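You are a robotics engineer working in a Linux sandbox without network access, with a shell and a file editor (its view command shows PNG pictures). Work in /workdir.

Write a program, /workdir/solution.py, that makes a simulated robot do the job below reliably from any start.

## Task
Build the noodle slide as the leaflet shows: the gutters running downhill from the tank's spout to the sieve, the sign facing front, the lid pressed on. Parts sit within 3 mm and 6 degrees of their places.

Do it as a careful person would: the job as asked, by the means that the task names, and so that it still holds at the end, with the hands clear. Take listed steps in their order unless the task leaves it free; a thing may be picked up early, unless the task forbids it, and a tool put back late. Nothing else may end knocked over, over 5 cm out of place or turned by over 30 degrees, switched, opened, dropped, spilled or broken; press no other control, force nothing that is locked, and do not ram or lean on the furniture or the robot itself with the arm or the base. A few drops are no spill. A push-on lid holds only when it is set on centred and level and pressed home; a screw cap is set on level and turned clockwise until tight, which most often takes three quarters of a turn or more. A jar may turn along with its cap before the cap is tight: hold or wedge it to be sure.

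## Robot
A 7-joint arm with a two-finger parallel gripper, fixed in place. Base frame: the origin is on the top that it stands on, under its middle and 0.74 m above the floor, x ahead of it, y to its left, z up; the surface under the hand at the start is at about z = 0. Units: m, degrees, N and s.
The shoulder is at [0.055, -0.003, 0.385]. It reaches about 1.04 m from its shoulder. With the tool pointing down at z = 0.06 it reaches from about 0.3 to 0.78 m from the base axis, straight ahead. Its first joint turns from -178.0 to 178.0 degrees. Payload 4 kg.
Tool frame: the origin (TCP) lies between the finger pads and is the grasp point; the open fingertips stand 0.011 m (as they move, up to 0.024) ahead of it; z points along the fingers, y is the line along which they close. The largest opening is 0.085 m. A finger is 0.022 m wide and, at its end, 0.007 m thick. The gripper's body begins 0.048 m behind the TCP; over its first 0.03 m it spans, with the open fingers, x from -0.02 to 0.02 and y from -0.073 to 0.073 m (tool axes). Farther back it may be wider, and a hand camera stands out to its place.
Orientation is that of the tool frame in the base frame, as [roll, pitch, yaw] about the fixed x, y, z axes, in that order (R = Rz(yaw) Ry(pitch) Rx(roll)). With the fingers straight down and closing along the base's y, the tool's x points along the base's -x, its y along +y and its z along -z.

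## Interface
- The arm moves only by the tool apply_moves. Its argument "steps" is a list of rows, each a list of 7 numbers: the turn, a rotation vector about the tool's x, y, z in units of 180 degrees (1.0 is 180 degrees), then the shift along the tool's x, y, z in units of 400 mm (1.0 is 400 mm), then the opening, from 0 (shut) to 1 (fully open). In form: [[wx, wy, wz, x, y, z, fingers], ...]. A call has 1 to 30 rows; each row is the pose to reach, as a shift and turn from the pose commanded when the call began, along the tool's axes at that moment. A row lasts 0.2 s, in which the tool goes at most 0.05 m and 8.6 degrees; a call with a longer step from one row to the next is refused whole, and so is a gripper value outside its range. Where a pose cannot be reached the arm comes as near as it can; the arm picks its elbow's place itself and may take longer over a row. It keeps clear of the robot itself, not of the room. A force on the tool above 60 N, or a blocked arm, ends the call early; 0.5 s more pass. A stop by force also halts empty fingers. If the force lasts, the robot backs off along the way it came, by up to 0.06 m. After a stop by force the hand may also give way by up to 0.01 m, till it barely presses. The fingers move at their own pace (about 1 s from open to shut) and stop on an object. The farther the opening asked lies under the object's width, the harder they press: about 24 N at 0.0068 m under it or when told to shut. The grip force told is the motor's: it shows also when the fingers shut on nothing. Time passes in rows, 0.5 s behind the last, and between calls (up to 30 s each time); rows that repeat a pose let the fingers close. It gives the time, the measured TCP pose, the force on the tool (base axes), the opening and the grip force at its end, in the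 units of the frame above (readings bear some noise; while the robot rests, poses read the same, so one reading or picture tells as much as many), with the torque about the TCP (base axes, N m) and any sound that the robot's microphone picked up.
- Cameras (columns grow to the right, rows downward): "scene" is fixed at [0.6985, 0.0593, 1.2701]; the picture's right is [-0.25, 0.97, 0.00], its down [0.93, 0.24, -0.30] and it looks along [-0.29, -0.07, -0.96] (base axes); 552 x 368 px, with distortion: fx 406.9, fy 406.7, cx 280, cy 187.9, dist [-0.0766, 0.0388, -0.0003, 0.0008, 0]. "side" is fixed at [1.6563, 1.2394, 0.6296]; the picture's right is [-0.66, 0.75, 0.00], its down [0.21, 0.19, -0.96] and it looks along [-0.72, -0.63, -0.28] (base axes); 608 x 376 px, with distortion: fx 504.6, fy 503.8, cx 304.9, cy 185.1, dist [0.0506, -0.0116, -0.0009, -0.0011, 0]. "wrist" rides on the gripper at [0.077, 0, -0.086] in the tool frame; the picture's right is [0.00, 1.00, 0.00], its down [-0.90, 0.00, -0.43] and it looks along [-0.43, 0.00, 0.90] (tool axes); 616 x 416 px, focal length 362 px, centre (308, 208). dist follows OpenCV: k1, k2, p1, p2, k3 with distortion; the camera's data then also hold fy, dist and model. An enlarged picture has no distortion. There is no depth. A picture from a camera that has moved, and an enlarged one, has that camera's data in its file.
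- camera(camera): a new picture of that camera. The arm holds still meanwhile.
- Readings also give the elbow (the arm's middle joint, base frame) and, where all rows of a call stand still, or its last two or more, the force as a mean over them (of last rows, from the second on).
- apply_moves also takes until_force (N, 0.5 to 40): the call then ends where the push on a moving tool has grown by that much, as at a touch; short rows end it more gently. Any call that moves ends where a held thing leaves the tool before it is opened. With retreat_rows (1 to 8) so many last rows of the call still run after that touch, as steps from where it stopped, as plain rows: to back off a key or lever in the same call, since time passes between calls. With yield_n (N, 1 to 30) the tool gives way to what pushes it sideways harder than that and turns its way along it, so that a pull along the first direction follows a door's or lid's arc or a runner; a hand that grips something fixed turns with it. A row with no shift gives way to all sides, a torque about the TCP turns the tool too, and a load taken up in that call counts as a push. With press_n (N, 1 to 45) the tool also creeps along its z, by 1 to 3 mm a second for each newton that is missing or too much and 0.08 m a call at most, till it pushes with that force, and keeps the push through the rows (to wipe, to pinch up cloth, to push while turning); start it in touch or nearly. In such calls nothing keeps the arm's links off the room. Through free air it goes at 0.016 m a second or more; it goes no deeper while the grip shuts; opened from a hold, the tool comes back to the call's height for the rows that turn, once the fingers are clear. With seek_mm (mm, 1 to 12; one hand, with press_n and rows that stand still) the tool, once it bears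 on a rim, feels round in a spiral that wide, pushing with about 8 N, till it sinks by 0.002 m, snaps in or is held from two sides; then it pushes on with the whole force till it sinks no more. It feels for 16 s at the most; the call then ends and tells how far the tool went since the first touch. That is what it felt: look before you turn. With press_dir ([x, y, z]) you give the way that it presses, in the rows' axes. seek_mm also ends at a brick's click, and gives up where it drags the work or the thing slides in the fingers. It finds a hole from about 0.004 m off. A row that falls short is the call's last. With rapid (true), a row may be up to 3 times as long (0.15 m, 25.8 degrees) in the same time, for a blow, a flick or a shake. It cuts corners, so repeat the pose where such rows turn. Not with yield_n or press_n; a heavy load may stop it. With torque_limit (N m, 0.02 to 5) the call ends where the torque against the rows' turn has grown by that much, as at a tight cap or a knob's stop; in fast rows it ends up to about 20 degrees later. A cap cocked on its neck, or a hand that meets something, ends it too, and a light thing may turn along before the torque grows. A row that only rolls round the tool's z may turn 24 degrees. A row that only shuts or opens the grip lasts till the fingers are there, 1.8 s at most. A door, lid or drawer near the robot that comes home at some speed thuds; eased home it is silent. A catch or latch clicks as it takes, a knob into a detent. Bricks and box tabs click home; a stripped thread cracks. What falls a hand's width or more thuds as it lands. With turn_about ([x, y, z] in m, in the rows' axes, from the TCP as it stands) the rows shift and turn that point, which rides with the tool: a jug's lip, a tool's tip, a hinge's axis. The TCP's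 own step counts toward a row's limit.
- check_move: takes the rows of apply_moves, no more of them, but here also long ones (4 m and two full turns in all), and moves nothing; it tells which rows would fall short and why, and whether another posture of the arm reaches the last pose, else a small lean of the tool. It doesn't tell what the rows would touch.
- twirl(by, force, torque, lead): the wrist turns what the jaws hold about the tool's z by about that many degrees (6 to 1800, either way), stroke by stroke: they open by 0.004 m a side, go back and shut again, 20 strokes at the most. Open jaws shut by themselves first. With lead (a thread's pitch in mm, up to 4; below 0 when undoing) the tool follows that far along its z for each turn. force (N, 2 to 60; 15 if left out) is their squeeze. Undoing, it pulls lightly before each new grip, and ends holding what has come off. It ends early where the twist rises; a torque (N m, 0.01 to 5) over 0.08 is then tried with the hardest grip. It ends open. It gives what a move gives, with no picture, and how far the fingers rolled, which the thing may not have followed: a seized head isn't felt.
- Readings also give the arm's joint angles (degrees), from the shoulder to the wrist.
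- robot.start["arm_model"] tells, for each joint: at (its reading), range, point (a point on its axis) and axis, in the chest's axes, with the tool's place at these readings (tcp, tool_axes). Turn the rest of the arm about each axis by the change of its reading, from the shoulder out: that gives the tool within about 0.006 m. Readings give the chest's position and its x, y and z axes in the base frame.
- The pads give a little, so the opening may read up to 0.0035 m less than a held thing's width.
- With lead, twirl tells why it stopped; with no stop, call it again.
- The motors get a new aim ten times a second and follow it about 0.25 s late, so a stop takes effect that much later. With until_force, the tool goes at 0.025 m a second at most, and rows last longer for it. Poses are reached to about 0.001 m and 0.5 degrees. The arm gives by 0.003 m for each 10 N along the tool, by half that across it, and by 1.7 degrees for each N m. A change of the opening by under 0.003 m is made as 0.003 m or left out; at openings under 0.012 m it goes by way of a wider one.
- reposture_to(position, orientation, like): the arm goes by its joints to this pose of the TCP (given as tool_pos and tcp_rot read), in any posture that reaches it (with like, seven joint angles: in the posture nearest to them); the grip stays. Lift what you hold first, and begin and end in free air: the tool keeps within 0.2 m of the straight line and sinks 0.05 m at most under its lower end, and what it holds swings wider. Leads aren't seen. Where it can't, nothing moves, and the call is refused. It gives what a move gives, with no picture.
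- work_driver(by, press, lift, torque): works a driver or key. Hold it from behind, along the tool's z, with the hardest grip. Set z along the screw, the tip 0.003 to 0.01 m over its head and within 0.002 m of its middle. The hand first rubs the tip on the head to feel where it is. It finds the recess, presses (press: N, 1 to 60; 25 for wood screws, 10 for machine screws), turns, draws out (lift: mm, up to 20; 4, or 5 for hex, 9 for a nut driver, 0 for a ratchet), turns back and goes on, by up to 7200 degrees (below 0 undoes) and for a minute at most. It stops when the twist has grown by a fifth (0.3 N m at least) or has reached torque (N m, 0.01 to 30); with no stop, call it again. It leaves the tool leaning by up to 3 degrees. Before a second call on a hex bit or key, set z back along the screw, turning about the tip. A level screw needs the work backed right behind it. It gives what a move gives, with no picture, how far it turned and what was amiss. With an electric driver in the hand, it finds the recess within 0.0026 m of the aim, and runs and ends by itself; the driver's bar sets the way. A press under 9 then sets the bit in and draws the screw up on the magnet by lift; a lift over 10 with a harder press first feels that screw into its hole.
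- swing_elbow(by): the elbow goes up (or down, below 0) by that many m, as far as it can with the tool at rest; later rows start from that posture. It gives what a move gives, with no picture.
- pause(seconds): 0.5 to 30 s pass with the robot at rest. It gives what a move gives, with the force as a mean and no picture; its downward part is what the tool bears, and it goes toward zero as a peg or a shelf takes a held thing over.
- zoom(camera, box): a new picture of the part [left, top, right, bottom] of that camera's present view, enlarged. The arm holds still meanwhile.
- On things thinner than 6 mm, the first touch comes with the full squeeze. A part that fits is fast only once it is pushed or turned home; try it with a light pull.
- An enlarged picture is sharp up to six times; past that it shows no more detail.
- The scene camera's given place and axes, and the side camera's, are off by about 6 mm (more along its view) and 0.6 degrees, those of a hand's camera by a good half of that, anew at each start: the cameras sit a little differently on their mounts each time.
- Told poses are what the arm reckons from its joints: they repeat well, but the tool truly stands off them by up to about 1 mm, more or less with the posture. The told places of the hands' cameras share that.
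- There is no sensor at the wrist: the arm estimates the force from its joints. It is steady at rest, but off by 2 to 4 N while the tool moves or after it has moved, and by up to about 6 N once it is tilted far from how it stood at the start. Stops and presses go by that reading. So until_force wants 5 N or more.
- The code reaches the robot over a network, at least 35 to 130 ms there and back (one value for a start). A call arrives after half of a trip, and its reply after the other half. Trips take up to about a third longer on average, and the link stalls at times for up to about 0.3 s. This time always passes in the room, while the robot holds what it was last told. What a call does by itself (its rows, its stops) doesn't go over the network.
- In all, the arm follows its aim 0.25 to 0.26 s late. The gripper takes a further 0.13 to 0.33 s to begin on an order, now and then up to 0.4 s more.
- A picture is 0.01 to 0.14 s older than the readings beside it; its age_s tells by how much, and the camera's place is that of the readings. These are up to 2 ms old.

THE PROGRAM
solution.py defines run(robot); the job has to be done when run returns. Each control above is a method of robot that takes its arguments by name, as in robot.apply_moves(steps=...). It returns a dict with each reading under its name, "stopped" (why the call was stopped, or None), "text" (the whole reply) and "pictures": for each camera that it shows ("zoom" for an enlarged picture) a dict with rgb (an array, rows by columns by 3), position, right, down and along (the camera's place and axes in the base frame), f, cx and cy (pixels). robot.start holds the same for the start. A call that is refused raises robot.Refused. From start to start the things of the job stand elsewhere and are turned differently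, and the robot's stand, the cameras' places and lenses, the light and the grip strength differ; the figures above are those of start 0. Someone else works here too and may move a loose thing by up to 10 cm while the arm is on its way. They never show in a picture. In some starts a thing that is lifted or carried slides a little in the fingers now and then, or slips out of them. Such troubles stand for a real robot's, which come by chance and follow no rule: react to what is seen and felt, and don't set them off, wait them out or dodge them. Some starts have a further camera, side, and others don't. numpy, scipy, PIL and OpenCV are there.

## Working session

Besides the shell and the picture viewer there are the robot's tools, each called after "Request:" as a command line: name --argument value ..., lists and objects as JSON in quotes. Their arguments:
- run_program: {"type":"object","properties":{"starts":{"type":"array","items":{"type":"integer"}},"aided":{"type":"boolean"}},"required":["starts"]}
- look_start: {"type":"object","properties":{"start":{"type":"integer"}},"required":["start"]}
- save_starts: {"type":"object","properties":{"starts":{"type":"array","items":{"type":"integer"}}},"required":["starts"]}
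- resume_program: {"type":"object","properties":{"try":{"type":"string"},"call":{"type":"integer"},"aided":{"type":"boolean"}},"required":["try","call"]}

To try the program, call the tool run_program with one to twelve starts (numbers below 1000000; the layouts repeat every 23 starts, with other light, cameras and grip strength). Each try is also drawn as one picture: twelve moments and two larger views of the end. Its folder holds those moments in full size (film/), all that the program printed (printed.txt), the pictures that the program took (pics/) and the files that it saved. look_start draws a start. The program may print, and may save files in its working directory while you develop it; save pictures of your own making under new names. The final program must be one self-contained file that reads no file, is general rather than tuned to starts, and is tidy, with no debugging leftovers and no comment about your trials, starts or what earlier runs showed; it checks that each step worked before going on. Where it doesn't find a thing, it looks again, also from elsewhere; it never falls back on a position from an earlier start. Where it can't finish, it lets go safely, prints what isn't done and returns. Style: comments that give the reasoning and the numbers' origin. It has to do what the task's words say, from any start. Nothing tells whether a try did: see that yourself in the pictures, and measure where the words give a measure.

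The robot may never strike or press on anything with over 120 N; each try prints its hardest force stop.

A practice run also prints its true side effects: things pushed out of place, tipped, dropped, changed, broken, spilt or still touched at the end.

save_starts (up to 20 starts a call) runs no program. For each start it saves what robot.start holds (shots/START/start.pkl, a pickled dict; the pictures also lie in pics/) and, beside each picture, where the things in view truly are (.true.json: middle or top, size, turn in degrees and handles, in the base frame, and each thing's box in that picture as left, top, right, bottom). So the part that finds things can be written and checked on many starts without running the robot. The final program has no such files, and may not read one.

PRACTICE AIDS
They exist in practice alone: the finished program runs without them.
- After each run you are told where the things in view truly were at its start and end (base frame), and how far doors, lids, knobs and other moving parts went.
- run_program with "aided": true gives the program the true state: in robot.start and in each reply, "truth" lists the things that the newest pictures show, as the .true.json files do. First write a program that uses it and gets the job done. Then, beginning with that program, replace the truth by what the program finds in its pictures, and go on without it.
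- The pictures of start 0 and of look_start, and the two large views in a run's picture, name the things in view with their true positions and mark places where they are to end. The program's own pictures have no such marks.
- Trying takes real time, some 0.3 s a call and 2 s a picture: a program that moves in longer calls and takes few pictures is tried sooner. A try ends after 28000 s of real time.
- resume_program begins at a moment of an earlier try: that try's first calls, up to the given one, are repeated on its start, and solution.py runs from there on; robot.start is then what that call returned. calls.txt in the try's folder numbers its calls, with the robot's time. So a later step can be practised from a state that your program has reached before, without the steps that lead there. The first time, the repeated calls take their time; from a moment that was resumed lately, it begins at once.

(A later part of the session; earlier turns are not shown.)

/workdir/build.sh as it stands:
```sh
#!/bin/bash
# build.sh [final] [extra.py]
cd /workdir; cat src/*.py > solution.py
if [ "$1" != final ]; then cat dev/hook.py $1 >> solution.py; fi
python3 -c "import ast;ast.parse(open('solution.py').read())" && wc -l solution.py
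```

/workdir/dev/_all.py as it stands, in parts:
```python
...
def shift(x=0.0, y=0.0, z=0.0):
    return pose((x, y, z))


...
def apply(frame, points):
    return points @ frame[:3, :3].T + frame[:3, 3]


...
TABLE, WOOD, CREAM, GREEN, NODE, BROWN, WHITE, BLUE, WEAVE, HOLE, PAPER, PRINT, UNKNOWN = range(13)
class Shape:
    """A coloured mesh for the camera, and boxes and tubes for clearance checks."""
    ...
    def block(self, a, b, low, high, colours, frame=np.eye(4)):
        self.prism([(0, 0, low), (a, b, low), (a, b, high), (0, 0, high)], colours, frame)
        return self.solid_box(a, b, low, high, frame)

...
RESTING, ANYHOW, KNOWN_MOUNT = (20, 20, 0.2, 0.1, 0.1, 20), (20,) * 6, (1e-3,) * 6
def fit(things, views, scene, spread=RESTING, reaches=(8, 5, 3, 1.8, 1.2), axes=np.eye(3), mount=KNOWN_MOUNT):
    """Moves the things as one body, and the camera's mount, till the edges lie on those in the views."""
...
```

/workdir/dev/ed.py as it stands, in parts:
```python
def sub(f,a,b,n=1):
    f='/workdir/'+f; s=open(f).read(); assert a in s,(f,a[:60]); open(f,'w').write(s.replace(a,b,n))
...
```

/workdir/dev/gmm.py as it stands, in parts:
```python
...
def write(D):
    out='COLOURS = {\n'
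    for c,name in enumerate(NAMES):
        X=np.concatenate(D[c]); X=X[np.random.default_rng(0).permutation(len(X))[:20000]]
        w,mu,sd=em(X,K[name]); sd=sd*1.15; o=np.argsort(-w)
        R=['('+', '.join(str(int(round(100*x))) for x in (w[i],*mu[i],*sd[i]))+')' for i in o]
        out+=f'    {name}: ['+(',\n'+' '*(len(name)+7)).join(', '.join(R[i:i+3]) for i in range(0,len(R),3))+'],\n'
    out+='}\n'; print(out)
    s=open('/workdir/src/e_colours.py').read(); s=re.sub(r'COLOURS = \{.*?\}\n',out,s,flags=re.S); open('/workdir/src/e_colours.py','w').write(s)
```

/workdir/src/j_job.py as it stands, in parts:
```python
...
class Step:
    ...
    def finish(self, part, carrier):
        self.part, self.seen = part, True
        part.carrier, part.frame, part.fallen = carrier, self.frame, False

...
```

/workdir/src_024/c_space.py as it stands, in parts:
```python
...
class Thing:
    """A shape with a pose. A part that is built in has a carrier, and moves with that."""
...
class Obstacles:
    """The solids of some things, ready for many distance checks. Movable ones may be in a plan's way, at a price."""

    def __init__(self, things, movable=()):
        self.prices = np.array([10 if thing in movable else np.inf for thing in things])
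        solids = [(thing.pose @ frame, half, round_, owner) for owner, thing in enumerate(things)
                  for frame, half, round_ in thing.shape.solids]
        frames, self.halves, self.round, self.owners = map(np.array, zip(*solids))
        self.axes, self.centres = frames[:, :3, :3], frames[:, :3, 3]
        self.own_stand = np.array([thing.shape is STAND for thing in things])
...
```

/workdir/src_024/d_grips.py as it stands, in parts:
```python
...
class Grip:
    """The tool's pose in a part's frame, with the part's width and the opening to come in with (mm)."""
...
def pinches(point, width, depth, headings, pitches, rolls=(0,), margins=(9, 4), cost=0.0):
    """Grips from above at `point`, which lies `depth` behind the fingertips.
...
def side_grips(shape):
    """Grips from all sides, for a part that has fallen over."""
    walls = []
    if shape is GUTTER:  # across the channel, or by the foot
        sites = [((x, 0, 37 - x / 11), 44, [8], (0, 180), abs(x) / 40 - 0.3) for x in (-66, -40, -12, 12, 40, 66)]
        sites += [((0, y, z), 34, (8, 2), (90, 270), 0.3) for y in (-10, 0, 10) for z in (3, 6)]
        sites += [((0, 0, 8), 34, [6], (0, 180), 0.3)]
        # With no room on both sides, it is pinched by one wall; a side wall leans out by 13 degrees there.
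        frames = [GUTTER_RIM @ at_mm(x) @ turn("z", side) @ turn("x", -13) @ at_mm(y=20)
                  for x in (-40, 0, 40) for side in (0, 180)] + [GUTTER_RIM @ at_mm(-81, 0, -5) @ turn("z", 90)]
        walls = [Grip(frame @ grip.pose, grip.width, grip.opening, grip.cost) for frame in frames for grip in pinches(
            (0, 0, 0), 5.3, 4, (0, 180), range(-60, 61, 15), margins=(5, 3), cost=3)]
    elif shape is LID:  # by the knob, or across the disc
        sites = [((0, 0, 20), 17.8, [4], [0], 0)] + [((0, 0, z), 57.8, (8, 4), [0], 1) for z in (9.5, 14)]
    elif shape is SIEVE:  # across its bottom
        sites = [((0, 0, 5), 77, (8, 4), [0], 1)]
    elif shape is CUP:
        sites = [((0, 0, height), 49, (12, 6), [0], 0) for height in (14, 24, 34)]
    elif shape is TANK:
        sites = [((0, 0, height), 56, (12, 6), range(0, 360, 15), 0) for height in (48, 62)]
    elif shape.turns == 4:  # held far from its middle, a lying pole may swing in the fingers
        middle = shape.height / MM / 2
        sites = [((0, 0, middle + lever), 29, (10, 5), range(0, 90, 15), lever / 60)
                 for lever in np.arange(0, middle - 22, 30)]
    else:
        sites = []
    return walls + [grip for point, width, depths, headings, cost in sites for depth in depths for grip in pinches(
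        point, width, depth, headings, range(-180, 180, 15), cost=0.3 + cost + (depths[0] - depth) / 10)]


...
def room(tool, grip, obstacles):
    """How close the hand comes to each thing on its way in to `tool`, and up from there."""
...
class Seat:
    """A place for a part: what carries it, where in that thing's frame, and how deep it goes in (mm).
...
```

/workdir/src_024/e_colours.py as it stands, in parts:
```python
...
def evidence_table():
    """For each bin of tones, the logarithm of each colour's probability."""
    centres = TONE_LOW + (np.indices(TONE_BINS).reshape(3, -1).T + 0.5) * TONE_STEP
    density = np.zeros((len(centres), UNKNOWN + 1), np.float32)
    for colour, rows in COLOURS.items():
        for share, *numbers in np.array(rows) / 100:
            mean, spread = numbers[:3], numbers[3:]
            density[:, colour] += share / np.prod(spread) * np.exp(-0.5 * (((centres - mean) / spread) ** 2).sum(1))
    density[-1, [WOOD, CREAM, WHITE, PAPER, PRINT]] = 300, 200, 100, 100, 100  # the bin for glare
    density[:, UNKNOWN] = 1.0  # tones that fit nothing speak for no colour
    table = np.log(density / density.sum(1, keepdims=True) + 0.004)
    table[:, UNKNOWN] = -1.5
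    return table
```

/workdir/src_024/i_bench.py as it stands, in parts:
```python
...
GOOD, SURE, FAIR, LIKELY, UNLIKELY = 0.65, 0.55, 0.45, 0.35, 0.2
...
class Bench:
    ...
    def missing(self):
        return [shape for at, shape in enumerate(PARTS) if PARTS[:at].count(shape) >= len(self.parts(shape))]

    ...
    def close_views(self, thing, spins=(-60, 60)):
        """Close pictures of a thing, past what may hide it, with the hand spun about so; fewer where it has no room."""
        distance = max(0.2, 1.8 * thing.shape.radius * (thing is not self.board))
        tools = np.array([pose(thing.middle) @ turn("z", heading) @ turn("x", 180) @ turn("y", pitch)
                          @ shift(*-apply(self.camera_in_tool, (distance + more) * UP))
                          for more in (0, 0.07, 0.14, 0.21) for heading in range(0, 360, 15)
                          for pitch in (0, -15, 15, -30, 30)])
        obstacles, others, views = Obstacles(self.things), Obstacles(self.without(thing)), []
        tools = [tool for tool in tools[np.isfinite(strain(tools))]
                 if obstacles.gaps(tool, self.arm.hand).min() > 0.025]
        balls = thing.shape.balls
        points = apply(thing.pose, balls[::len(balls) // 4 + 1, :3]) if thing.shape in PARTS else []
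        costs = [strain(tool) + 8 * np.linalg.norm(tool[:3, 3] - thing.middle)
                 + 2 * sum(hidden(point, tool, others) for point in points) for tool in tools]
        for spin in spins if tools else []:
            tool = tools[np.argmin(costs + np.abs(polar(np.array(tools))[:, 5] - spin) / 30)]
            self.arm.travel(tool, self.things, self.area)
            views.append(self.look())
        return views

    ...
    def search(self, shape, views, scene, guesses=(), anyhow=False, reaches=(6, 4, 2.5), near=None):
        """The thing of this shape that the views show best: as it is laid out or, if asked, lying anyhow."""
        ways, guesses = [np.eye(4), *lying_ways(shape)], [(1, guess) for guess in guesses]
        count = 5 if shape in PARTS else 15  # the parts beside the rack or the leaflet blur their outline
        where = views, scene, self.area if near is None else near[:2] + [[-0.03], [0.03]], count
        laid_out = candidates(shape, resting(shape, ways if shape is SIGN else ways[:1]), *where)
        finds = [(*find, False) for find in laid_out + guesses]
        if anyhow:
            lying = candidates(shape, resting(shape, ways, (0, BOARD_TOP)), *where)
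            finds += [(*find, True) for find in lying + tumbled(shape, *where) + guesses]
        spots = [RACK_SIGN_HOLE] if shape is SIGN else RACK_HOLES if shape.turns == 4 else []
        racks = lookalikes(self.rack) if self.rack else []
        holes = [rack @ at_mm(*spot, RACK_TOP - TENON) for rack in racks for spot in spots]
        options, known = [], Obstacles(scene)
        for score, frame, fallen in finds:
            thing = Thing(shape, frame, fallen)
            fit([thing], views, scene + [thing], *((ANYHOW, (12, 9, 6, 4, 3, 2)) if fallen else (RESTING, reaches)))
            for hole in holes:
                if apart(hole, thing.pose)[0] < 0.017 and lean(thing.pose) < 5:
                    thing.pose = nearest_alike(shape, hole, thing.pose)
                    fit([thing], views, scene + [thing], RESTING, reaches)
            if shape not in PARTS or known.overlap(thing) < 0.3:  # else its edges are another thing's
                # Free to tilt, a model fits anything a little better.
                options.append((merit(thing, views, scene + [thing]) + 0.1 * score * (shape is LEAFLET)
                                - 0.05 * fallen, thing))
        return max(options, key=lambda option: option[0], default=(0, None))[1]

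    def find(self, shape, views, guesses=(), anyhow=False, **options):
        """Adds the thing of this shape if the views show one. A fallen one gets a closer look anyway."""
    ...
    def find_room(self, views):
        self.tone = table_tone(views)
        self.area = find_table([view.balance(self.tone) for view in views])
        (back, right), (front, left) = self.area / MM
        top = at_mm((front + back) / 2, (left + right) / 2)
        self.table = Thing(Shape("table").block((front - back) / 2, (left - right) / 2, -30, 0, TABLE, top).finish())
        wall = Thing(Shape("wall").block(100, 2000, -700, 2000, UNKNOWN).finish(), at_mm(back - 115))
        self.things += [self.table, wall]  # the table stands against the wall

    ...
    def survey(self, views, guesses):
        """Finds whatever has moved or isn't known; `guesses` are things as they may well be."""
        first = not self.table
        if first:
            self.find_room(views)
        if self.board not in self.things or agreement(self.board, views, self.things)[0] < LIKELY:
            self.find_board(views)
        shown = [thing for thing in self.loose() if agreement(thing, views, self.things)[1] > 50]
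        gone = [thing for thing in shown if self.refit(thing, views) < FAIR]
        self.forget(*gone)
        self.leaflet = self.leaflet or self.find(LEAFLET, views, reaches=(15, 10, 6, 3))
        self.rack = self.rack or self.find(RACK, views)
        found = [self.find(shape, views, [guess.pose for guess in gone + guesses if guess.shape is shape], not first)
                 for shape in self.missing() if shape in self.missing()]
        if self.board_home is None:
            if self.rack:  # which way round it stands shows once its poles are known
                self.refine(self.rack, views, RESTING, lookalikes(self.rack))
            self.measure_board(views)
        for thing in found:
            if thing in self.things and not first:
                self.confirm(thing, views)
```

```bash
cd /workdir && cat src/j_job.py
```

```text
# -------------------------------------------------------------------- the job

# Spreads, as for `fit`. Along the tool's axes, a load sits as it was taken, or has slid between the pads.
HELD, SLID = (0.7, 1, 0.5, 0.7, 0.7, 2), (6, 1.5, 6, 2, 6, 6)
SLIDES = np.array([turn("y", pitch) @ at_mm(x, 0, z)  # all the ways in which it can move between them
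                   for pitch in range(-102, 103, 6) for x in range(-24, 25, 6) for z in range(-18, 43, 6)])
LEANING, SEATED, SWAYING = (10, 10, 1.5, 2, 2, 10), (1, 1, 1, 0.5, 0.5, 2), (2, 2, 0.3, 0.3, 0.3, 2)
BOARD_PLAY = (2, 2, 0.5, 0.1, 0.1, 0.5)
AWKWARD = 6  # from this cost of a direct move on, a new grip on the way may be better
CRAMPED = 20  # and from this cost on, it may be better to set something else aside
TRIES = 8  # troubles that one step may have
# Where a part is offered to its seat, try after try: x and y in mm, and the turn in degrees.
# The tapers catch 2 mm, and a square peg has to be within some 3 degrees of its hole.
OFFSETS = [(0, 0, 0), (0, 0, 0), (0, 0, 5), (0, 0, -5), (2.2, 0, 0), (-2.2, 0, 0), (0, 2.2, 0), (0, -2.2, 0),
           (0, 0, 10), (0, 0, -10)]


class Step:
    """One part's place: in the frame of the part that carries it, and how deep it goes in (mm)."""

    def __init__(self, shape, where, base, frame, depth):
        self.shape, self.where, self.base, self.frame, self.depth = shape, where, base, frame, depth
        self.part, self.troubles, self.moves, self.straightened = None, [], 0, 0
        self.seen = False  # whether the last look over the table showed it in place

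    def finish(self, part, carrier):
        self.part, self.seen = part, True
        part.carrier, part.frame, part.fallen = carrier, self.frame, False

    def undo(self):
        self.part.frame, self.part.carrier, self.part = self.part.pose, None, None


def on_top(pole):
    return shift(z=pole.height - TENON * MM)


def leaflet_steps():
    cups = [Step(CUP, "in its ring", None, at_mm(*ring, BOARD_TOP), 6) for ring in CUP_RINGS]
    tub = Step(TUB, "in its ring", None, at_mm(*TUB_RING, BOARD_TOP), 6)
    sieve = Step(SIEVE, "in the tub", tub, at_mm(z=14), 22)
    poles = {rings: Step(POLES[rings], "in its hole", None, at_mm(*hole, BOARD_TOP - TENON), TENON)
             for rings, hole in POLE_HOLES.items()}

    def on_pole(shape, rings, downhill):
        frame = on_top(POLES[rings]) @ turn("z", downhill)
        return Step(shape, f"on the {rings}-ring pole", poles[rings], frame, TENON)

    gutters = [on_pole(GUTTER, rings, downhill) for rings, downhill in enumerate((180, 180, -90, 0, 0), 1)]
    tank = on_pole(TANK, 6, 0)
    sign = Step(SIGN, "in its hole", None, at_mm(*SIGN_HOLE, BOARD_TOP - TENON), TENON)
    lid = Step(LID, "pressed on the tank", tank, at_mm(z=73), 7)
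    return [*cups, tub, sieve, *poles.values(), *gutters, tank, sign, lid]


class Job(Bench):
    def __init__(self, robot):
        super().__init__(robot)
        self.steps = leaflet_steps()
        self.held, self.grip = None, None
        self.shunned = []  # tool poses at which taking or putting down went wrong

    def built_poles(self):
        return [step.part for step in self.steps if step.part and step.shape.turns == 4]

    def seat(self, step):
        carrier = step.base.part if step.base else self.board
        return carrier and Seat(carrier, step.frame, step.depth)

    # ---- choosing

    def free_spots(self, thing):
        """The four best places on the table: roomy, well within reach and away from the edges."""
        def worth(spot):
            room = others.ball_gaps(np.array([[*spot, 0.02]]), np.array([0.13])).min()
            return room + 0.15 * min(np.abs(self.area - spot).min(), 0.22)

        others, spots = Obstacles(self.without(thing, self.table)), []
        grid = itertools.product(*(np.arange(low + 0.1, high - 0.1, 0.02) for low, high in self.area.T))
        in_reach = [spot for spot in grid if 0.32 < np.linalg.norm(spot - SHOULDER[:2]) < 0.6]
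        for spot in sorted(in_reach, key=worth, reverse=True):
            if len(spots) < 4 and all(np.linalg.norm(np.subtract(spot, other)) > 0.13 for other in spots):
                spots.append(spot)
        return spots

    def spare_seats(self, thing, on_poles=False):
        """Free places where a part can be put down, to be taken anew; upright ones cost least."""
        shape, holes = thing.shape, []
        if shape is SIGN:  # its peg turns freely in a pole's hole, and its collar covers that
            holes = [(RACK_SIGN_HOLE, 0), (RACK_SIGN_HOLE, 90), *itertools.product(RACK_HOLES, range(0, 180, 30))]
        elif shape.turns == 4:
            holes = [(hole, 0) for hole in RACK_HOLES]
        seats = [Seat(self.rack, at_mm(*hole, RACK_TOP - TENON) @ turn("z", yaw), TENON, 3)
                 for hole, yaw in holes if self.rack]
        if on_poles and shape in (GUTTER, TANK):
            seats += [Seat(pole, on_top(pole.shape) @ turn("z", yaw), TENON, 4)
                      for pole in self.built_poles() for yaw in range(0, 360, 90)]
        # Let go with a lean well short of their tipping angle, the squat parts right themselves.
        leans = {GUTTER: (-20, 20), CUP: [25], LID: (20, 40), SIEVE: (20, 40), TUB: (20, 40), TANK: []}
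        sides = resting(shape, [way for way in lying_ways(shape) if lean(way) < 120])
        for spot, yaw in itertools.product(self.free_spots(thing), range(0, 360, 30)):
            place = shift(*spot) @ turn("z", yaw)
            seats += [Seat(self.table, place @ shift(*-apply(way, shape.centre)[:2]) @ way, cost=5) for way in sides]
            if shape in leans:
                seats.append(upright := Seat(self.table, place, cost=3))
                seats += [Seat(self.table, place @ way, cost=4, rest=upright)
                          for way in resting(shape, [turn("x", angle) for angle in leans[shape]])]
        others = {carrier: Obstacles([other for other in self.without(thing) if other is not carrier])
                  for carrier in {seat.carrier for seat in seats}}
        return [seat for seat in seats if all(others[seat.carrier].part_gaps(shape, each.pose).min() > 4 * MM
                                              for each in {seat, seat.rest})]

    def way(self, thing, goals, detour, movable=()):
        """The plan for a part, with or without new grips on the way."""
        upright = not (detour or movable or thing.fallen or lean(thing.pose) > 10)
        return plan(thing.shape, grips(thing.shape, upright), thing.pose, goals,
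                    self.spare_seats(thing, True) if detour else [], Obstacles(self.without(thing), movable),
                    self.shunned)

    def dig_out(self, thing, movable, goal=None):
        """The first move towards bringing a part to the goal, or else to any spare seat: that part's own,
        or that of the topmost movable thing in its way. A thing that has been tried leaves `movable`."""
        movable.remove(thing)
        while way := self.way(thing, [goal] if goal else self.spare_seats(thing), bool(goal), movable):
            _, grip, seat, variant = way
            blockers = [other for other in self.things if other.carrier is thing]
            for frame, other in itertools.product((thing.pose, seat.pose @ variant), self.without(thing)):
                alone = Obstacles([other])
                if room(frame @ grip.pose, grip, alone)[0] < TOUCH or overhead(thing.shape, frame, alone)[0]:
                    blockers.append(other)
            if not blockers:
                return thing, grip, seat
            top = max(blockers, key=lambda other: other.middle[2])
            if top not in movable:
                break
            if move := self.dig_out(top, movable):
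                return move
        return None

    def choose(self, step, goal):
        """A part, its grip and the seat to take it to: the goal or, failing that, a spare seat."""
        done = [earlier.part for earlier in self.steps[:self.steps.index(step)]]
        # What has fallen comes first: it may be in the way, and the slide grows over it.
        for fallen in (True, False):
            group = [thing for thing in self.loose(None if fallen else step.shape) if thing.fallen == fallen]
            move = None
            for detour, enough in ((False, AWKWARD), (True, CRAMPED)):
                options = [(*way, thing) for thing in group
                           if thing.shape is step.shape and (way := self.way(thing, [goal], detour))]
                if options:
                    cost, grip, seat, _, thing = min(options, key=lambda option: option[0])
                    move = thing, grip, seat
                    if cost < enough:
                        return move
            for thing in group:
                # Earlier steps are undone only to get at a fallen part, and the pressed lid never is.
                movable = [other for other in self.parts() if (fallen or other not in done)
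                           and not (other.shape is LID and other.carrier)]
                if dug := self.dig_out(thing, movable, None if fallen else goal):
                    return dug
            if move:
                return move
        if not self.loose(step.shape):
            raise Trouble("it isn't to be found")
        self.forget(*self.loose(step.shape))  # it may not be what it seems, or not lie as it seems
        raise Trouble("there is no way to take hold of it")

    # ---- taking

    def look_again(self, thing, guesses, least):
        """Fits a loose part to a new picture; tells how far it was off, or forgets it if it isn't there."""
        before, steady = thing.pose, not thing.fallen and lean(thing.pose) < 10
        if self.refine(thing, [self.look()], RESTING if steady else LEANING, guesses) < least:
            self.forget(thing)
            raise Trouble("it isn't where it was")
        thing.pose = nearest_alike(thing.shape, thing.pose, before)
        return apart(before, thing.pose)

    def grasp(self, thing, grip):
        """Shuts the fingers on the part; tells whether it did, or whether the grip has to be chosen anew."""
        arm, self.grip = self.arm, grip
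        arm.set_fingers(grip.opening)
        arm.travel(thing.pose @ grip.pose @ shift(z=-HOVER), self.things, self.area)
        distance, angle = self.look_again(thing, lookalikes(thing), LIKELY if thing.close_up else SURE)
        if distance > 6 * MM or angle > 12:
            return False
        tool = thing.pose @ grip.pose
        arm.go(tool @ shift(z=-HOVER))
        if arm.feel(tool, 8, 0.005):
            raise Trouble("the hand touched something on its way in")
        if self.look_again(thing, [thing.pose], LIKELY)[0] > 4 * MM:
            self.back_off()
            return False
        arm.set_fingers(0)
        if not max(grip.width - 5, 1) < arm.gap < grip.width + 4:
            raise Trouble("the fingers didn't close on it")
        # The pads draw the part in to their middle.
        load = inverse(arm.tool) @ thing.pose
        self.held, arm.load = thing, Thing(thing.shape, shift(y=-(load @ grip.pose)[1, 3]) @ load)
        return True

    def lift(self):
        """Lifts the part, a standing one along its axis; tells whether it is held well enough to be carried."""
        way = self.held.pose[:3, 2] if lean(self.held.pose) < 15 else UP
        if self.arm.feel(shift(*0.03 * way) @ self.arm.aim, 25, 0.005):
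            self.release()
            raise Trouble("it is stuck")
        self.check_load()
        if self.slid(9):  # too far to be carried
            self.set_down()
            return False
        return True

    def slid(self, limit):
        """Whether the load has moved by over `limit` mm between the pads, or by twice as many degrees."""
        distance, angle = apart(self.arm.load.pose @ self.grip.pose, np.eye(4))
        return distance > limit * MM or angle > 2 * limit

    def check_load(self):
        """Measures how the part sits in the fingers; returns the picture."""
        view, arm, thing = self.look(), self.arm, self.held
        thing.pose = before = arm.tool @ arm.load.pose
        quality = self.refine(thing, [view], HELD, axes=arm.tool[:3, :3])
        # It may have slid up or down, or swung about the line between the pads; by how much, its colours hint.
        pads = arm.tool @ at_mm(z=fingertip(min(arm.gap, 85)) - 7)
        for enough, drops, pitches in ((0.8, (-6, 0, 5, 10, 16), (0, -6, 6)), (GOOD, range(-14, 45, 7), (0, -15, 15))):
            if quality < enough:
                guesses = [raised(pads @ turn("y", pitch) @ inverse(pads) @ before, -drop * MM)
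                           for drop in drops for pitch in pitches]
                if enough == GOOD:
                    slid = pads @ SLIDES @ inverse(pads) @ before
                    picture = view, *unexplained(thing.shape, view, self.without(thing))
                    guesses += list(slid[np.argsort(-colour_scores(thing.shape, slid, [picture]))[:12]])
                quality = self.refine(thing, [view], HELD, guesses, SLID, arm.tool[:3, :3])
        thing.pose = nearest_alike(thing.shape, thing.pose, before)
        # Wood in front of wood shows few edges, so less will do where nothing has changed.
        if quality < (LIKELY if is_at(thing, before, 1.5, 2) else FAIR):
            raise Trouble("it isn't in the fingers as it was")
        arm.load.pose = inverse(arm.tool) @ thing.pose
        return view

    # ---- putting

    def check_carrier(self, carrier, view):
        """Fits what carries a seat to the picture that shows the load, so that the camera's errors cancel."""
        if carrier is self.rack:
            self.refine(carrier, [view], SEATED)
        elif carrier is not self.table:
            self.board.pose = self.board_home
            fit([self.board, *self.built_poles()], [view], self.things, BOARD_PLAY, (4, 2.5, 1.5, 1))
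            share, count = agreement(self.board, [view], self.things)
            if share < 0.2 and count > 100:
                raise Trouble("the board has moved")
            if carrier.shape is TANK:  # it may sway a little on its tall pole
                carrier.frame = next(step.frame for step in self.steps if step.part is carrier)
                if self.refine(carrier, [view], SWAYING) < LIKELY:
                    raise Trouble("the tank isn't in its place")

    def grip_to_let_go(self):
        width = self.grip.width
        return Grip(inverse(self.arm.load.pose), width, min(round(width) + 8, self.grip.opening))

    def back_off(self):
        self.arm.go(self.arm.aim @ shift(z=-HOVER), 0.012)

    def release(self):
        arm, opening = self.arm, self.grip_to_let_go().opening
        arm.load = self.held = None
        arm.set_fingers(opening)
        self.back_off()

    def set_down(self):
        """Lowers the load onto whatever is below it, and lets go."""
        self.arm.feel(raised(self.arm.aim, -self.arm.tool[2, 3]), 8, 0.004)
        self.held.pose = self.arm.tool @ self.arm.load.pose
        self.release()

    def line_up(self, seat, offset, height):
        """Brings the load `height` over its seat, by looking and correcting; returns its place there."""
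        arm, thing = self.arm, self.held
        for _ in range(4):
            self.check_carrier(seat.carrier, self.check_load())
            place = seat.pose @ offset
            tool, others = place @ inverse(arm.load.pose), Obstacles(self.without(thing))
            if np.isinf(reach(tool[None], seat)[0] + crowding(tool, self.grip_to_let_go(), others)):
                raise Trouble("the hand can't put it there as it holds it")
            distance, angle = apart(raised(place, height), thing.pose)
            if angle > 25:  # there may be no room to turn it back here
                raise Trouble("it has swung round in the fingers")
            arm.go(raised(tool, height))
            if distance < 2 * MM and angle < 1:
                break
        return place

    def push_home(self, seat, place):
        """Lowers the load till it bears on something; tells whether it got as far as `place`."""
        def short():
            return (arm.tool @ arm.load.pose - place)[2, 3] / MM

        arm, pegged = self.arm, seat.depth == TENON
        tool, arm.snapped = place @ inverse(arm.load.pose), False
        # A peg's taper needs a push to draw it in. On top of a pole that push could twist the part
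        # out of the fingers, so there it waits till the taper is known to be in the hole.
        on_pole = seat.carrier.shape.turns == 4
        arm.feel(raised(tool, -0.012), 14 if pegged and not on_pole else 8, 0.002)
        if on_pole and 2.5 < short() < TENON - 1:
            arm.feel(raised(tool, -0.012), 14, 0.002)
        if not seat.depth:
            return True
        if self.held.shape is LID:  # its plug rests in the mouth 3 mm high; push fits take up to 30 N
            for force in (35, 40):
                if short() < 5.5 and not arm.snapped:
                    arm.feel(raised(tool, -0.025), force, 0.002)
            return arm.snapped
        if short() < -2.5:  # it has slid up between the pads, so the hand's height tells nothing
            self.check_load()
        return short() < (4 if pegged else 2.5)

    def put(self, seats):
        """Puts the load into the best of these seats for the way it sits in the hand."""
        arm, thing, self.grip = self.arm, self.held, self.grip_to_let_go()
        others = Obstacles(self.without(thing))
        way = plan(thing.shape, [self.grip], None, seats, [], others, self.shunned)
        if not way:
            raise Trouble("the hand can't put it there as it holds it")
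        seat, variant = way[2:]
        tool, foot = seat.pose @ variant @ inverse(arm.load.pose), apply(seat.pose @ variant, 0.03 * UP)
        self.shunned[-1:] = [tool]
        # It is lined up just over the seat, or higher if something there comes between it and the camera.
        above = min((seat.depth + np.arange(6, 110, 20)) * MM,
                    key=lambda height: hidden(foot + height * UP, raised(tool, height), others))
        # It stops short by more than the part is likely to have slid on the way.
        arm.travel(raised(tool, max(above, (seat.depth + 28) * MM)), self.without(thing), self.area)
        for x, y, yaw in OFFSETS:
            place = self.line_up(seat, at_mm(x, y) @ turn("z", yaw) @ variant, above)
            if self.push_home(seat, place):
                break
            arm.go(raised(arm.aim, max(above + 0.005 - (arm.aim @ arm.load.pose - place)[2, 3], 0.01)), 0.008)
            if self.slid(12):
                raise Trouble("it has twisted in the fingers")
        else:
            raise Trouble("it doesn't go in")
        self.release()
        thing.pose, thing.fallen, thing.close_up = seat.rest.pose, False, False
        if seat.carrier is not self.table:
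            view = self.look()
            self.check_carrier(seat.carrier, view)
            thing.pose = seat.pose
            if self.refine(thing, [view], SEATED) < LIKELY or not is_at(thing, seat.pose):
                raise Trouble("it isn't in its place")
            thing.pose = seat.pose

    # ---- the whole job

    def do(self, step):
        """Makes one move towards getting this step done."""
        step.moves += 1
        if step.moves % 10 == 0:
            raise Trouble("it doesn't stay in the fingers or where it is")
        goal = self.seat(step)
        thing, grip, seat = self.choose(step, goal)
        for other in self.steps:
            if other.part is thing:
                other.undo()
        self.shunned.append(thing.pose @ grip.pose)  # it stays in the list if trouble comes
        if self.grasp(thing, grip) and self.lift():
            self.put([seat])
            if seat is goal:
                step.finish(thing, goal.carrier)
        self.shunned.pop()

    def empty_hand(self):
        """Puts down what the hand may still hold, at a free place if it can, and backs off."""
        arm = self.arm
        arm.call("pause", seconds=3)  # what is falling comes to rest
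        for _ in range(2):
            if self.held and arm.gap >= 1:
                self.shunned.append(arm.tool)
                with contextlib.suppress(Trouble):
                    self.put(self.spare_seats(self.held))
                    self.shunned.pop()
        if self.held and arm.gap >= 1:
            self.set_down()
        elif self.held:
            self.forget(self.held)
            arm.load = self.held = None
        elif self.grip and arm.tool[2, 3] < 0.4:
            arm.set_fingers(self.grip.opening)
            self.back_off()

    def straighten(self, step):
        """A pole that has been pushed can stay wedged at a lean: the part on it serves as a handle."""
        arm, thing, seat = self.arm, step.part, self.seat(step)
        step.straightened += 1
        way = plan(thing.shape, grips(thing.shape, True), thing.pose, [seat], [],
                   Obstacles(self.without(seat.carrier)), self.shunned)
        if way and self.grasp(thing, way[1]):
            tool = seat.pose @ inverse(arm.load.pose)
            arm.feel(raised(tool, 0.002), 20, 0.002)
            arm.feel(raised(tool, -0.012), 14, 0.002)
            self.release()

    def recheck(self, step, views):
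        """Looks whether a built part is still in its seat. It counts as built till it is seen elsewhere."""
        part, seat = step.part, self.seat(step).pose
        quality = self.refine(part, views, SWAYING)
        if quality < SURE or not is_at(part, seat):
            part.pose, foot = seat, step.base.part.pose if step.base else seat
            leans = [foot @ turn("x", x) @ turn("y", y) @ inverse(foot) @ seat
                     for x, y in itertools.product((-4, -2, 0, 2, 4), repeat=2)]
            views = views + self.close_views(part)
            quality = self.refine(part, views, SWAYING, leans, LEANING)
        if quality < SURE and (other := self.search(part.shape, views, self.without(part), anyhow=True)):
            if not is_at(other, seat):
                views = views + self.close_views(other)
            quality = self.refine(part, views, SWAYING, lookalikes(other), ANYHOW)
        step.seen = quality > LIKELY and is_at(part, seat)
        if step.seen or quality < SURE:
            part.frame = step.frame
        elif part.carrier.shape.turns == 4 and is_at(part, seat, 35, 12) and step.straightened < 2:
            self.straighten(step)
            raise Trouble(f"the {step.shape.name} {step.where} sat askew")
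        else:
            step.undo()
            part.fallen = part.close_up = True

    def take_stock(self):
        """Looks over the whole table, finds what is new or has moved, and notes which steps are done."""
        views = self.sweep()
        if self.board_home is not None:
            self.board.pose = self.board_home
        for step in self.steps:
            step.seen, step.part = False, step.part if step.part in self.things else None
            if step.part:
                step.part.frame = step.frame
        self.survey(views, [Thing(step.shape, seat.pose) for step in self.steps if (seat := self.seat(step))])
        # From the top down, as a part in its place vouches for what carries it; the lid goes by the tank.
        for step in [*self.steps[-2::-1], self.steps[-1]]:
            if step.part in self.things and self.seat(step) and not step.seen:
                self.recheck(step, views)
            if step.seen and step.base:
                step.base.seen = True
        for step in self.steps:
            seat = self.seat(step)
            fast = seat and (step.shape is not LID or self.arm.snapped)  # a loose lid looks much the same
            for part in self.loose(step.shape):
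                if fast and not step.part and is_at(part, seat.pose):
                    step.finish(part, seat.carrier)
        if all(step.part for step in self.steps) and not all(step.seen for step in self.steps):
            raise Trouble("it isn't to be seen in its place")

    def build(self):
        """Works through the steps; after any trouble, and at the end, it takes stock."""
        checked = False
        while True:
            step = next((step for step in self.steps if not step.part), None)
            troubles = (step or self.steps[-1]).troubles
            if checked and not step or len(troubles) >= TRIES:
                return
            try:
                if checked:
                    self.do(step)
                    checked = not all(step.part for step in self.steps)
                else:
                    self.empty_hand()
                    for _ in range(3):  # each time from elsewhere
                        self.take_stock()
                        if not self.missing():
                            break
                    checked = True
            except Trouble as trouble:
                troubles.append(str(trouble))
                checked = False


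def is_at(thing, frame, mm=3, degrees=5):
    """Whether a part sits in this place, within the job's 3 mm and a little within its 6 degrees."""
    step = inverse(frame) @ nearest_alike(thing.shape, thing.pose, frame)
    # A pole's turn hardly shows, and its square peg settles that anyway.
    angle = lean(step) if thing.shape.turns == 4 else apart(step, np.eye(4))[1]
    return np.linalg.norm(apply(step, thing.shape.centre) - thing.shape.centre) < mm * MM and angle < degrees


def run(robot):
    job = Job(robot)
    job.build()
    undone = [step for step in job.steps if not (step.part and step.seen)]
    if undone:
        with contextlib.suppress(Trouble):
            job.empty_hand()
    for step in undone:
        print(f"Not done: the {step.shape.name} {step.where}.", *step.troubles[-1:])
```

```bash
cd /workdir && cat > /tmp/tidy.py <<'EOF'
import sys; sys.path.insert(0,'dev')
from ed import sub
sub('src/c_space.py','''    """The solids of some things, ready for many distance checks. Movable ones may be in a plan's way, at a price."""''',
'''    """The solids of some things, ready for distance checks. Movable ones may be in a plan's way, at a price."""''')
sub('src/d_grips.py','''        walls = [Grip(frame @ grip.pose, grip.width, grip.opening, grip.cost) for frame in frames for grip in pinches(
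            (0, 0, 0), 5.3, 4, (0, 180), range(-60, 61, 15), margins=(5, 3), cost=3)]''',
'''        walls = [Grip(frame @ grip.pose, grip.width, grip.opening, grip.cost) for frame in frames
                 for grip in pinches((0, 0, 0), 5.3, 4, (0, 180), range(-60, 61, 15), margins=(5, 3), cost=3)]''')
sub('src/e_colours.py','''            mean, spread = numbers[:3], numbers[3:]
            density[:, colour] += share / np.prod(spread) * np.exp(-0.5 * (((centres - mean) / spread) ** 2).sum(1))''',
'''            mean, spread = numbers[:3], numbers[3:]
            squares = (((centres - mean) / spread) ** 2).sum(1)
            density[:, colour] += share / np.prod(spread) * np.exp(-0.5 * squares)''')
sub('src/i_bench.py','''        """Close pictures of a thing, past what may hide it, with the hand spun about so; fewer where it has no room."""''',
'''        """Close pictures of a thing, past what may hide it, with the hand spun about so, if it has room."""''')
sub('src/i_bench.py','''            fit([thing], views, scene + [thing], *((ANYHOW, (12, 9, 6, 4, 3, 2)) if fallen else (RESTING, reaches)))''',
'''            fit([thing], views, scene + [thing], ANYHOW if fallen else RESTING,
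                (12, 9, 6, 4, 3, 2) if fallen else reaches)''')
sub('src/i_bench.py','''        self.table = Thing(Shape("table").block((front - back) / 2, (left - right) / 2, -30, 0, TABLE, top).finish())''',
'''        slab = Shape("table").block((front - back) / 2, (left - right) / 2, -30, 0, TABLE, top)
        self.table = Thing(slab.finish())''')
sub('src/i_bench.py','''        found = [self.find(shape, views, [guess.pose for guess in gone + guesses if guess.shape is shape], not first)
                 for shape in self.missing() if shape in self.missing()]''',
'''        found = [self.find(shape, views, [guess.pose for guess in gone + guesses if guess.shape is shape],
                           anyhow=not first) for shape in self.missing() if shape in self.missing()]''')
sub('src/j_job.py','''            seats += [Seat(self.table, place @ shift(*-apply(way, shape.centre)[:2]) @ way, cost=5) for way in sides]''',
'''            seats += [Seat(self.table, place @ shift(*-apply(way, shape.centre)[:2]) @ way, cost=5)
                      for way in sides]''')
sub('src/j_job.py','''        for enough, drops, pitches in ((0.8, (-6, 0, 5, 10, 16), (0, -6, 6)), (GOOD, range(-14, 45, 7), (0, -15, 15))):''',
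'''        for enough, drops, pitches in ((0.8, (-6, 0, 5, 10, 16), (0, -6, 6)),
                                       (GOOD, range(-14, 45, 7), (0, -15, 15))):''')
EOF
python /tmp/tidy.py && awk 'length>115 {print FILENAME": "FNR": "length}' src/*.py; cat dev/x_drop.py; python -m pyflakes --version 2>&1 | head -1
```

```text
# ===== forced drops: the fingers open once in a carry for chosen steps
_RNG=[None]; _DROPPED=set(); _ARMED=[None]
_DROP_P=0.5
_put=Job.put
def _put2(s,seats):
    if _RNG[0] is None: _RNG[0]=np.random.default_rng(int(abs(s.board.pose[0,3])*1e6))
    step=next(x for x in s.steps if not x.part)
    if step not in _DROPPED:
        _DROPPED.add(step)
        if _RNG[0].random()<_DROP_P: _ARMED[0]=_RNG[0].uniform(0.05,0.95)
    return _put(s,seats)
Job.put=_put2
_rr=Arm.run_route
def _rr2(s,target,things,area,lowest=0.0):
    if _ARMED[0] is not None and s.load:
        share,_ARMED[0]=_ARMED[0],None
        legs=route(s.aim,target,s.hand,s.load,Obstacles(things),area,lowest)
        if legs:
            way=[p for leg in legs for p in leg]; way=way[:max(2,int(share*len(way)))]
            s.follow(way,0.025); log('NOTE FORCED DROP',s.load.shape.name,np.round(s.tool[:3,3],2))
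            load,s.load=s.load,None; s.set_fingers(min(85,round(s.gap)+14)); s.rows([s.aim]*3); s.set_fingers(0); s.load=load
            if s.gap<1: raise Trouble('it has slipped out of the fingers')
    return _rr(s,target,things,area,lowest)
Arm.run_route=_rr2
python3.13: No module named pyflakes
```

```bash
cd /workdir && ./build.sh dev/x_drop.py && cat dev/hook.py | head -80 && cat dev/odd.py
```

```text
2255 solution.py


# ===== development harness
import pickle as _pk, time as _tm, traceback as _tb
_LOG=open('log.txt','w'); _STATE=[]; _N=[0]; _JOB=[None]; _TRUTH=[None]
np.set_printoptions(precision=4,suppress=True,linewidth=200)
def log(*a): print(*a,file=_LOG,flush=True)
def _fmt(T):
    t=twist(T); return '['+' '.join(f'{x*1e3:.1f}' for x in t[:3])+' | '+' '.join(f'{x:.1f}' for x in np.degrees(t[3:]))+']'
def _delta(a,b):
    return '['+' '.join(f'{x*1e3:.1f}' for x in (b-a)[:3,3])+' | '+' '.join(f'{x:.1f}' for x in np.degrees(Rotation.from_matrix(b[:3,:3]@a[:3,:3].T).as_rotvec()))+']'
_TN={'board':'slide board','gutter':'bamboo gutter','tub':'wooden tub','sieve':'noodle sieve','cup':'dipping cup'}
_TN.update({f'{k+1}-ring pole':w+' ring bamboo pole' for k,w in enumerate('one two three four five six'.split())})
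def _err(th):
    c=[t for t in _TRUTH[0] or [] if t['name']==_TN.get(th.shape.name)]
    if not c: return ''
    t=min(c,key=lambda t:np.linalg.norm(th.middle-t['centre'])); yaw=np.degrees(np.arctan2(th.pose[1,0],th.pose[0,0]))-t['yaw']; n=th.shape.turns
    return f" TRUE-err {np.round((th.middle-t['centre'])*1e3,1)} yaw {wrap(yaw*n)/n if n else 0:.1f} tilt {t['tilt']}"
class _Proxy:
    def __init__(s,r): s.r=r; s.start=r.start; s.Refused=r.Refused
    def __getattr__(s,name):
        def call(**kw):
            _N[0]+=1; r=getattr(s.r,name)(**kw)
            if r.get('truth'): _TRUTH[0]=r['truth']
            if name=='apply_moves':
                extra=[l for l in r['text'].split('\n') if not l.startswith(('joints allow','chest','mean force','time:','tool_pos','tcp_rot','contact_force','moment','finger_gap','grip_force','joint angles','elbow'))]
                log(f"  #{_N[0]} t={r['time']} n={len(kw['steps'])}",{k:v for k,v in kw.items() if k!='steps'} or '',r['tool_pos'],'F',r['contact_force'],'gap',r['finger_gap'],'q',np.round(r['joint angles']).astype(int),(r['stopped'] or '')[:40],' '.join(x for x in extra if x!=r['stopped'])[:300])
            else: log(f'  #{_N[0]} {name}',r['text'][:400] if name=='check_move' else '')
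            return r
        return call
def _wrap(cls,name,after=None,before=None):
    f=getattr(cls,name,None)
    if f is None: return
    def g(self,*a,**k):
        pre=before(self,*a,**k) if before else None
        try: r=f(self,*a,**k)
        except Trouble as e:
            if not getattr(e,'logged',0): log('!! TROUBLE in',name,e); print('T',_N[0],name,str(e)[:40]); e.logged=1
            raise
        if after: after(self,r,pre,*a,**k)
        return r
    setattr(cls,name,g)
def _snap(s): return dict(things=[(t.shape.name,t.pose.copy()) for t in s.things],mount=s.mount.copy(),tone=s.tone,area=s.area)
def _looked(s,v,pre):
    if _STATE: _STATE[-1]['after']=pre
    _STATE.append(dict(call=_N[0],told=v.told,tool=s.arm.tool,gap=s.arm.gap,load=s.arm.load and (s.arm.load.shape.name,s.arm.load.pose),before=pre,fits=[]))
_wrap(Bench,'look',_looked,_snap)
def _refined(s,r,pre,th,views,*a,**k):
    log('   refine',th.shape.name,f'q={r:.2f}',_delta(pre,th.pose),_err(th))
    if len(views)==1 and (not _STATE[-1]['fits'] or _STATE[-1]['fits'][0][0]==th.shape.name): _STATE[-1]['fits'].append((th.shape.name,pre,th.pose.copy(),r))
_wrap(Bench,'refine',_refined,lambda s,th,*a,**k:th.pose.copy())
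_wrap(Bench,'find',lambda s,r,pre,sh,*a,**k:log('   find',sh.name,r and _fmt(r.pose)))
_wrap(Bench,'measure_board',lambda s,r,pre,v:log('SURVEY mount',_fmt(s.mount),'tone',s.tone,'area',s.area.ravel(),'board',_fmt(s.board.pose),_err(s.board),'cpu',round(_tm.process_time())))
_wrap(Job,'check_carrier',lambda s,r,pre,c,v,*a:log('   board',_delta(s.board_home,s.board.pose),'agree %.2f %d'%agreement(s.board,[v],s.things)))
_wrap(Job,'grasp',None,lambda s,th,g,*a:log(' PICK',th.shape.name,_fmt(th.pose),'width',g.width,'opening',g.opening,'polar',polar(th.pose@g.pose).round(2)))
_wrap(Job,'put',None,lambda s,seats:log(' PUT',s.held.shape.name,'on',seats and seats[0].carrier.shape.name,len(seats)))
_wrap(Job,'take_stock',lambda s,*a:log('NOTE stock done',sum(bool(x.part) for x in s.steps),'missing',[x.name for x in s.missing()],'cpu',round(_tm.process_time())),lambda s:log(' STOCK'))
_wrap(Job,'set_down',lambda s,*a:log('NOTE set down')); _wrap(Job,'choose',lambda s,r,pre,st,g:log('NOTE detour',r[2].carrier.shape.name,_fmt(r[2].pose)) if r[2] is not g else None)
_wrap(Job,'recheck',lambda s,r,pre,st,v:None if st.seen else log('NOTE recheck',st.shape.name,st.where,'kept' if st.part else 'LOOSE')); _wrap(Job,'straighten',None,lambda s,st:log('NOTE straighten',st.shape.name)); _wrap(Job,'lift'); _wrap(Job,'empty_hand'); _wrap(Arm,'unwind',lambda s,*a:log('NOTE unwind'))
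_wander=wander
def wander(*a):
    r=_wander(*a); log('NOTE wander',r and len(r)); return r
_wrap(Bench,'search',lambda s,r,pre,sh,v,sc,*a,**k:log('NOTE search',sh.name,len(v),*(['merit %.2f agree %.2f %d'%(merit(r,v,sc+[r]),*agreement(r,v,sc+[r])),r.fallen,r.middle.round(3),'lean %.0f'%lean(r.pose),_err(r)] if r else [None])) if s.board_home is not None else None)
_wrap(Job,'dig_out',lambda s,r,pre,th,*a:log('NOTE dig',th.shape.name,th.middle.round(3),'->',r and r[0].shape.name))
_wrap(Job,'do',None,lambda s,st:log('STEP',st.shape.name,st.where,'cpu',round(_tm.process_time())))
_wrap(Arm,'feel',lambda s,r,pre,t,f,*a,**k:log('   feel',r,'left',_delta(t,s.tool)) if f!=15 or r else None)
_wrap(Arm,'go',lambda s,r,pre,t,*a,**k:log('   at',_delta(t,s.tool)) if apart(t,s.tool)[0]>.0003 else None)
_wrap(Arm,'travel')
_wrap(Job,'__init__',lambda s,*a:_JOB.__setitem__(0,s))
def _keep(s,r,pre):
    _pk.dump(dict(_snap(s),fallen=[t.fallen for t in s.things],parts=[s.things.index(x.part) if x.part in s.things else None for x in s.steps],tool=s.arm.tool,truth=_TRUTH[0]),open(f'stock{_N[0]}.pkl','wb'))
_wrap(Job,'take_stock',_keep)
_wrap(Job,'empty_hand',None,lambda s:_pk.dump(dict(_snap(s),held=s.held and s.things.index(s.held),parts=[s.things.index(x.part) if x.part in s.things else None for x in s.steps],sweeps=s.sweeps),open(f'before{_N[0]}.pkl','wb')))
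_run=run
def run(robot):
    try: _run(_Proxy(robot))
    except Exception as e: log(_tb.format_exc()); print('EXC',_N[0],repr(e)[:150])
    finally:
        if _STATE: _STATE[-1]['after']=_snap(_JOB[0])
        _pk.dump(_STATE,open('state.pkl','wb')); print('calls',_N[0],'cpu',round(_tm.process_time()))
import sys,glob,re,numpy as np
"""odd.py runprefix: only the unusual lines"""
for f in sorted(glob.glob(f'/workdir/runs/{sys.argv[1]}*')):
    print('==',f.split('/')[-1]); k=0; n=0; phase=''
    for l in open(f+'/log.txt').read().split('\n'):
        m=re.match(r'  #(\d+)',l)
        if m:
            n=int(m.group(1)); last=l
            if 'heard' in l and 'snap' not in l or 'short' in l or 'left the' in l: print(f' {k} #{n}',phase,l.split(']')[-1][:110])
            continue
        if l.startswith('STEP'): k+=1
        if l.startswith((' PICK',' PUT')): phase=l.split()[0]
        if l.startswith('Traceback'): break
        odd=l.startswith(('!!','NOTE')) and not (l.startswith('NOTE stock done') and 'missing []' in l and (k==0 or 'done 18' in l))
        m=re.match(r'   refine (.*) q=([-\d.]+) \[(.*?) \| (.*?)\](?:.*TRUE-err \[(.*?)\] yaw (\S+))?',l)
        if m and k:
            d=np.array(m.group(3).split(),float); r=np.array(m.group(4).split(),float); e=np.array((m.group(5) or '0').split(),float)
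            odd=float(m.group(2))<.42 and m.group(1)!='rack' or np.abs(d).max()>3 or np.abs(r[:2]).max()>2 or np.abs(e).max()>2 or abs(float(m.group(6) or 0))>3
        m=re.match(r'   board \[(.*?) \| .*agree (\S+)',l)
        if m: odd=np.abs(np.array(m.group(1).split(),float)).max()>1.8 or 0<float(m.group(2))<.45
        m=re.match(r'   feel (\w+) left \[(.*?) \|',l)
        if m: odd=(phase=='PICK')==(m.group(1)=='True') or (phase=='PUT' and not 9<float(m.group(2).split()[2])<15 and 'snap' not in last)
        if odd: print(f' {k} #{n}',phase,re.sub(r' +',' ',l).replace('refine ','').replace('TRUE-err','T').replace('-ring pole','p')[:150])
```

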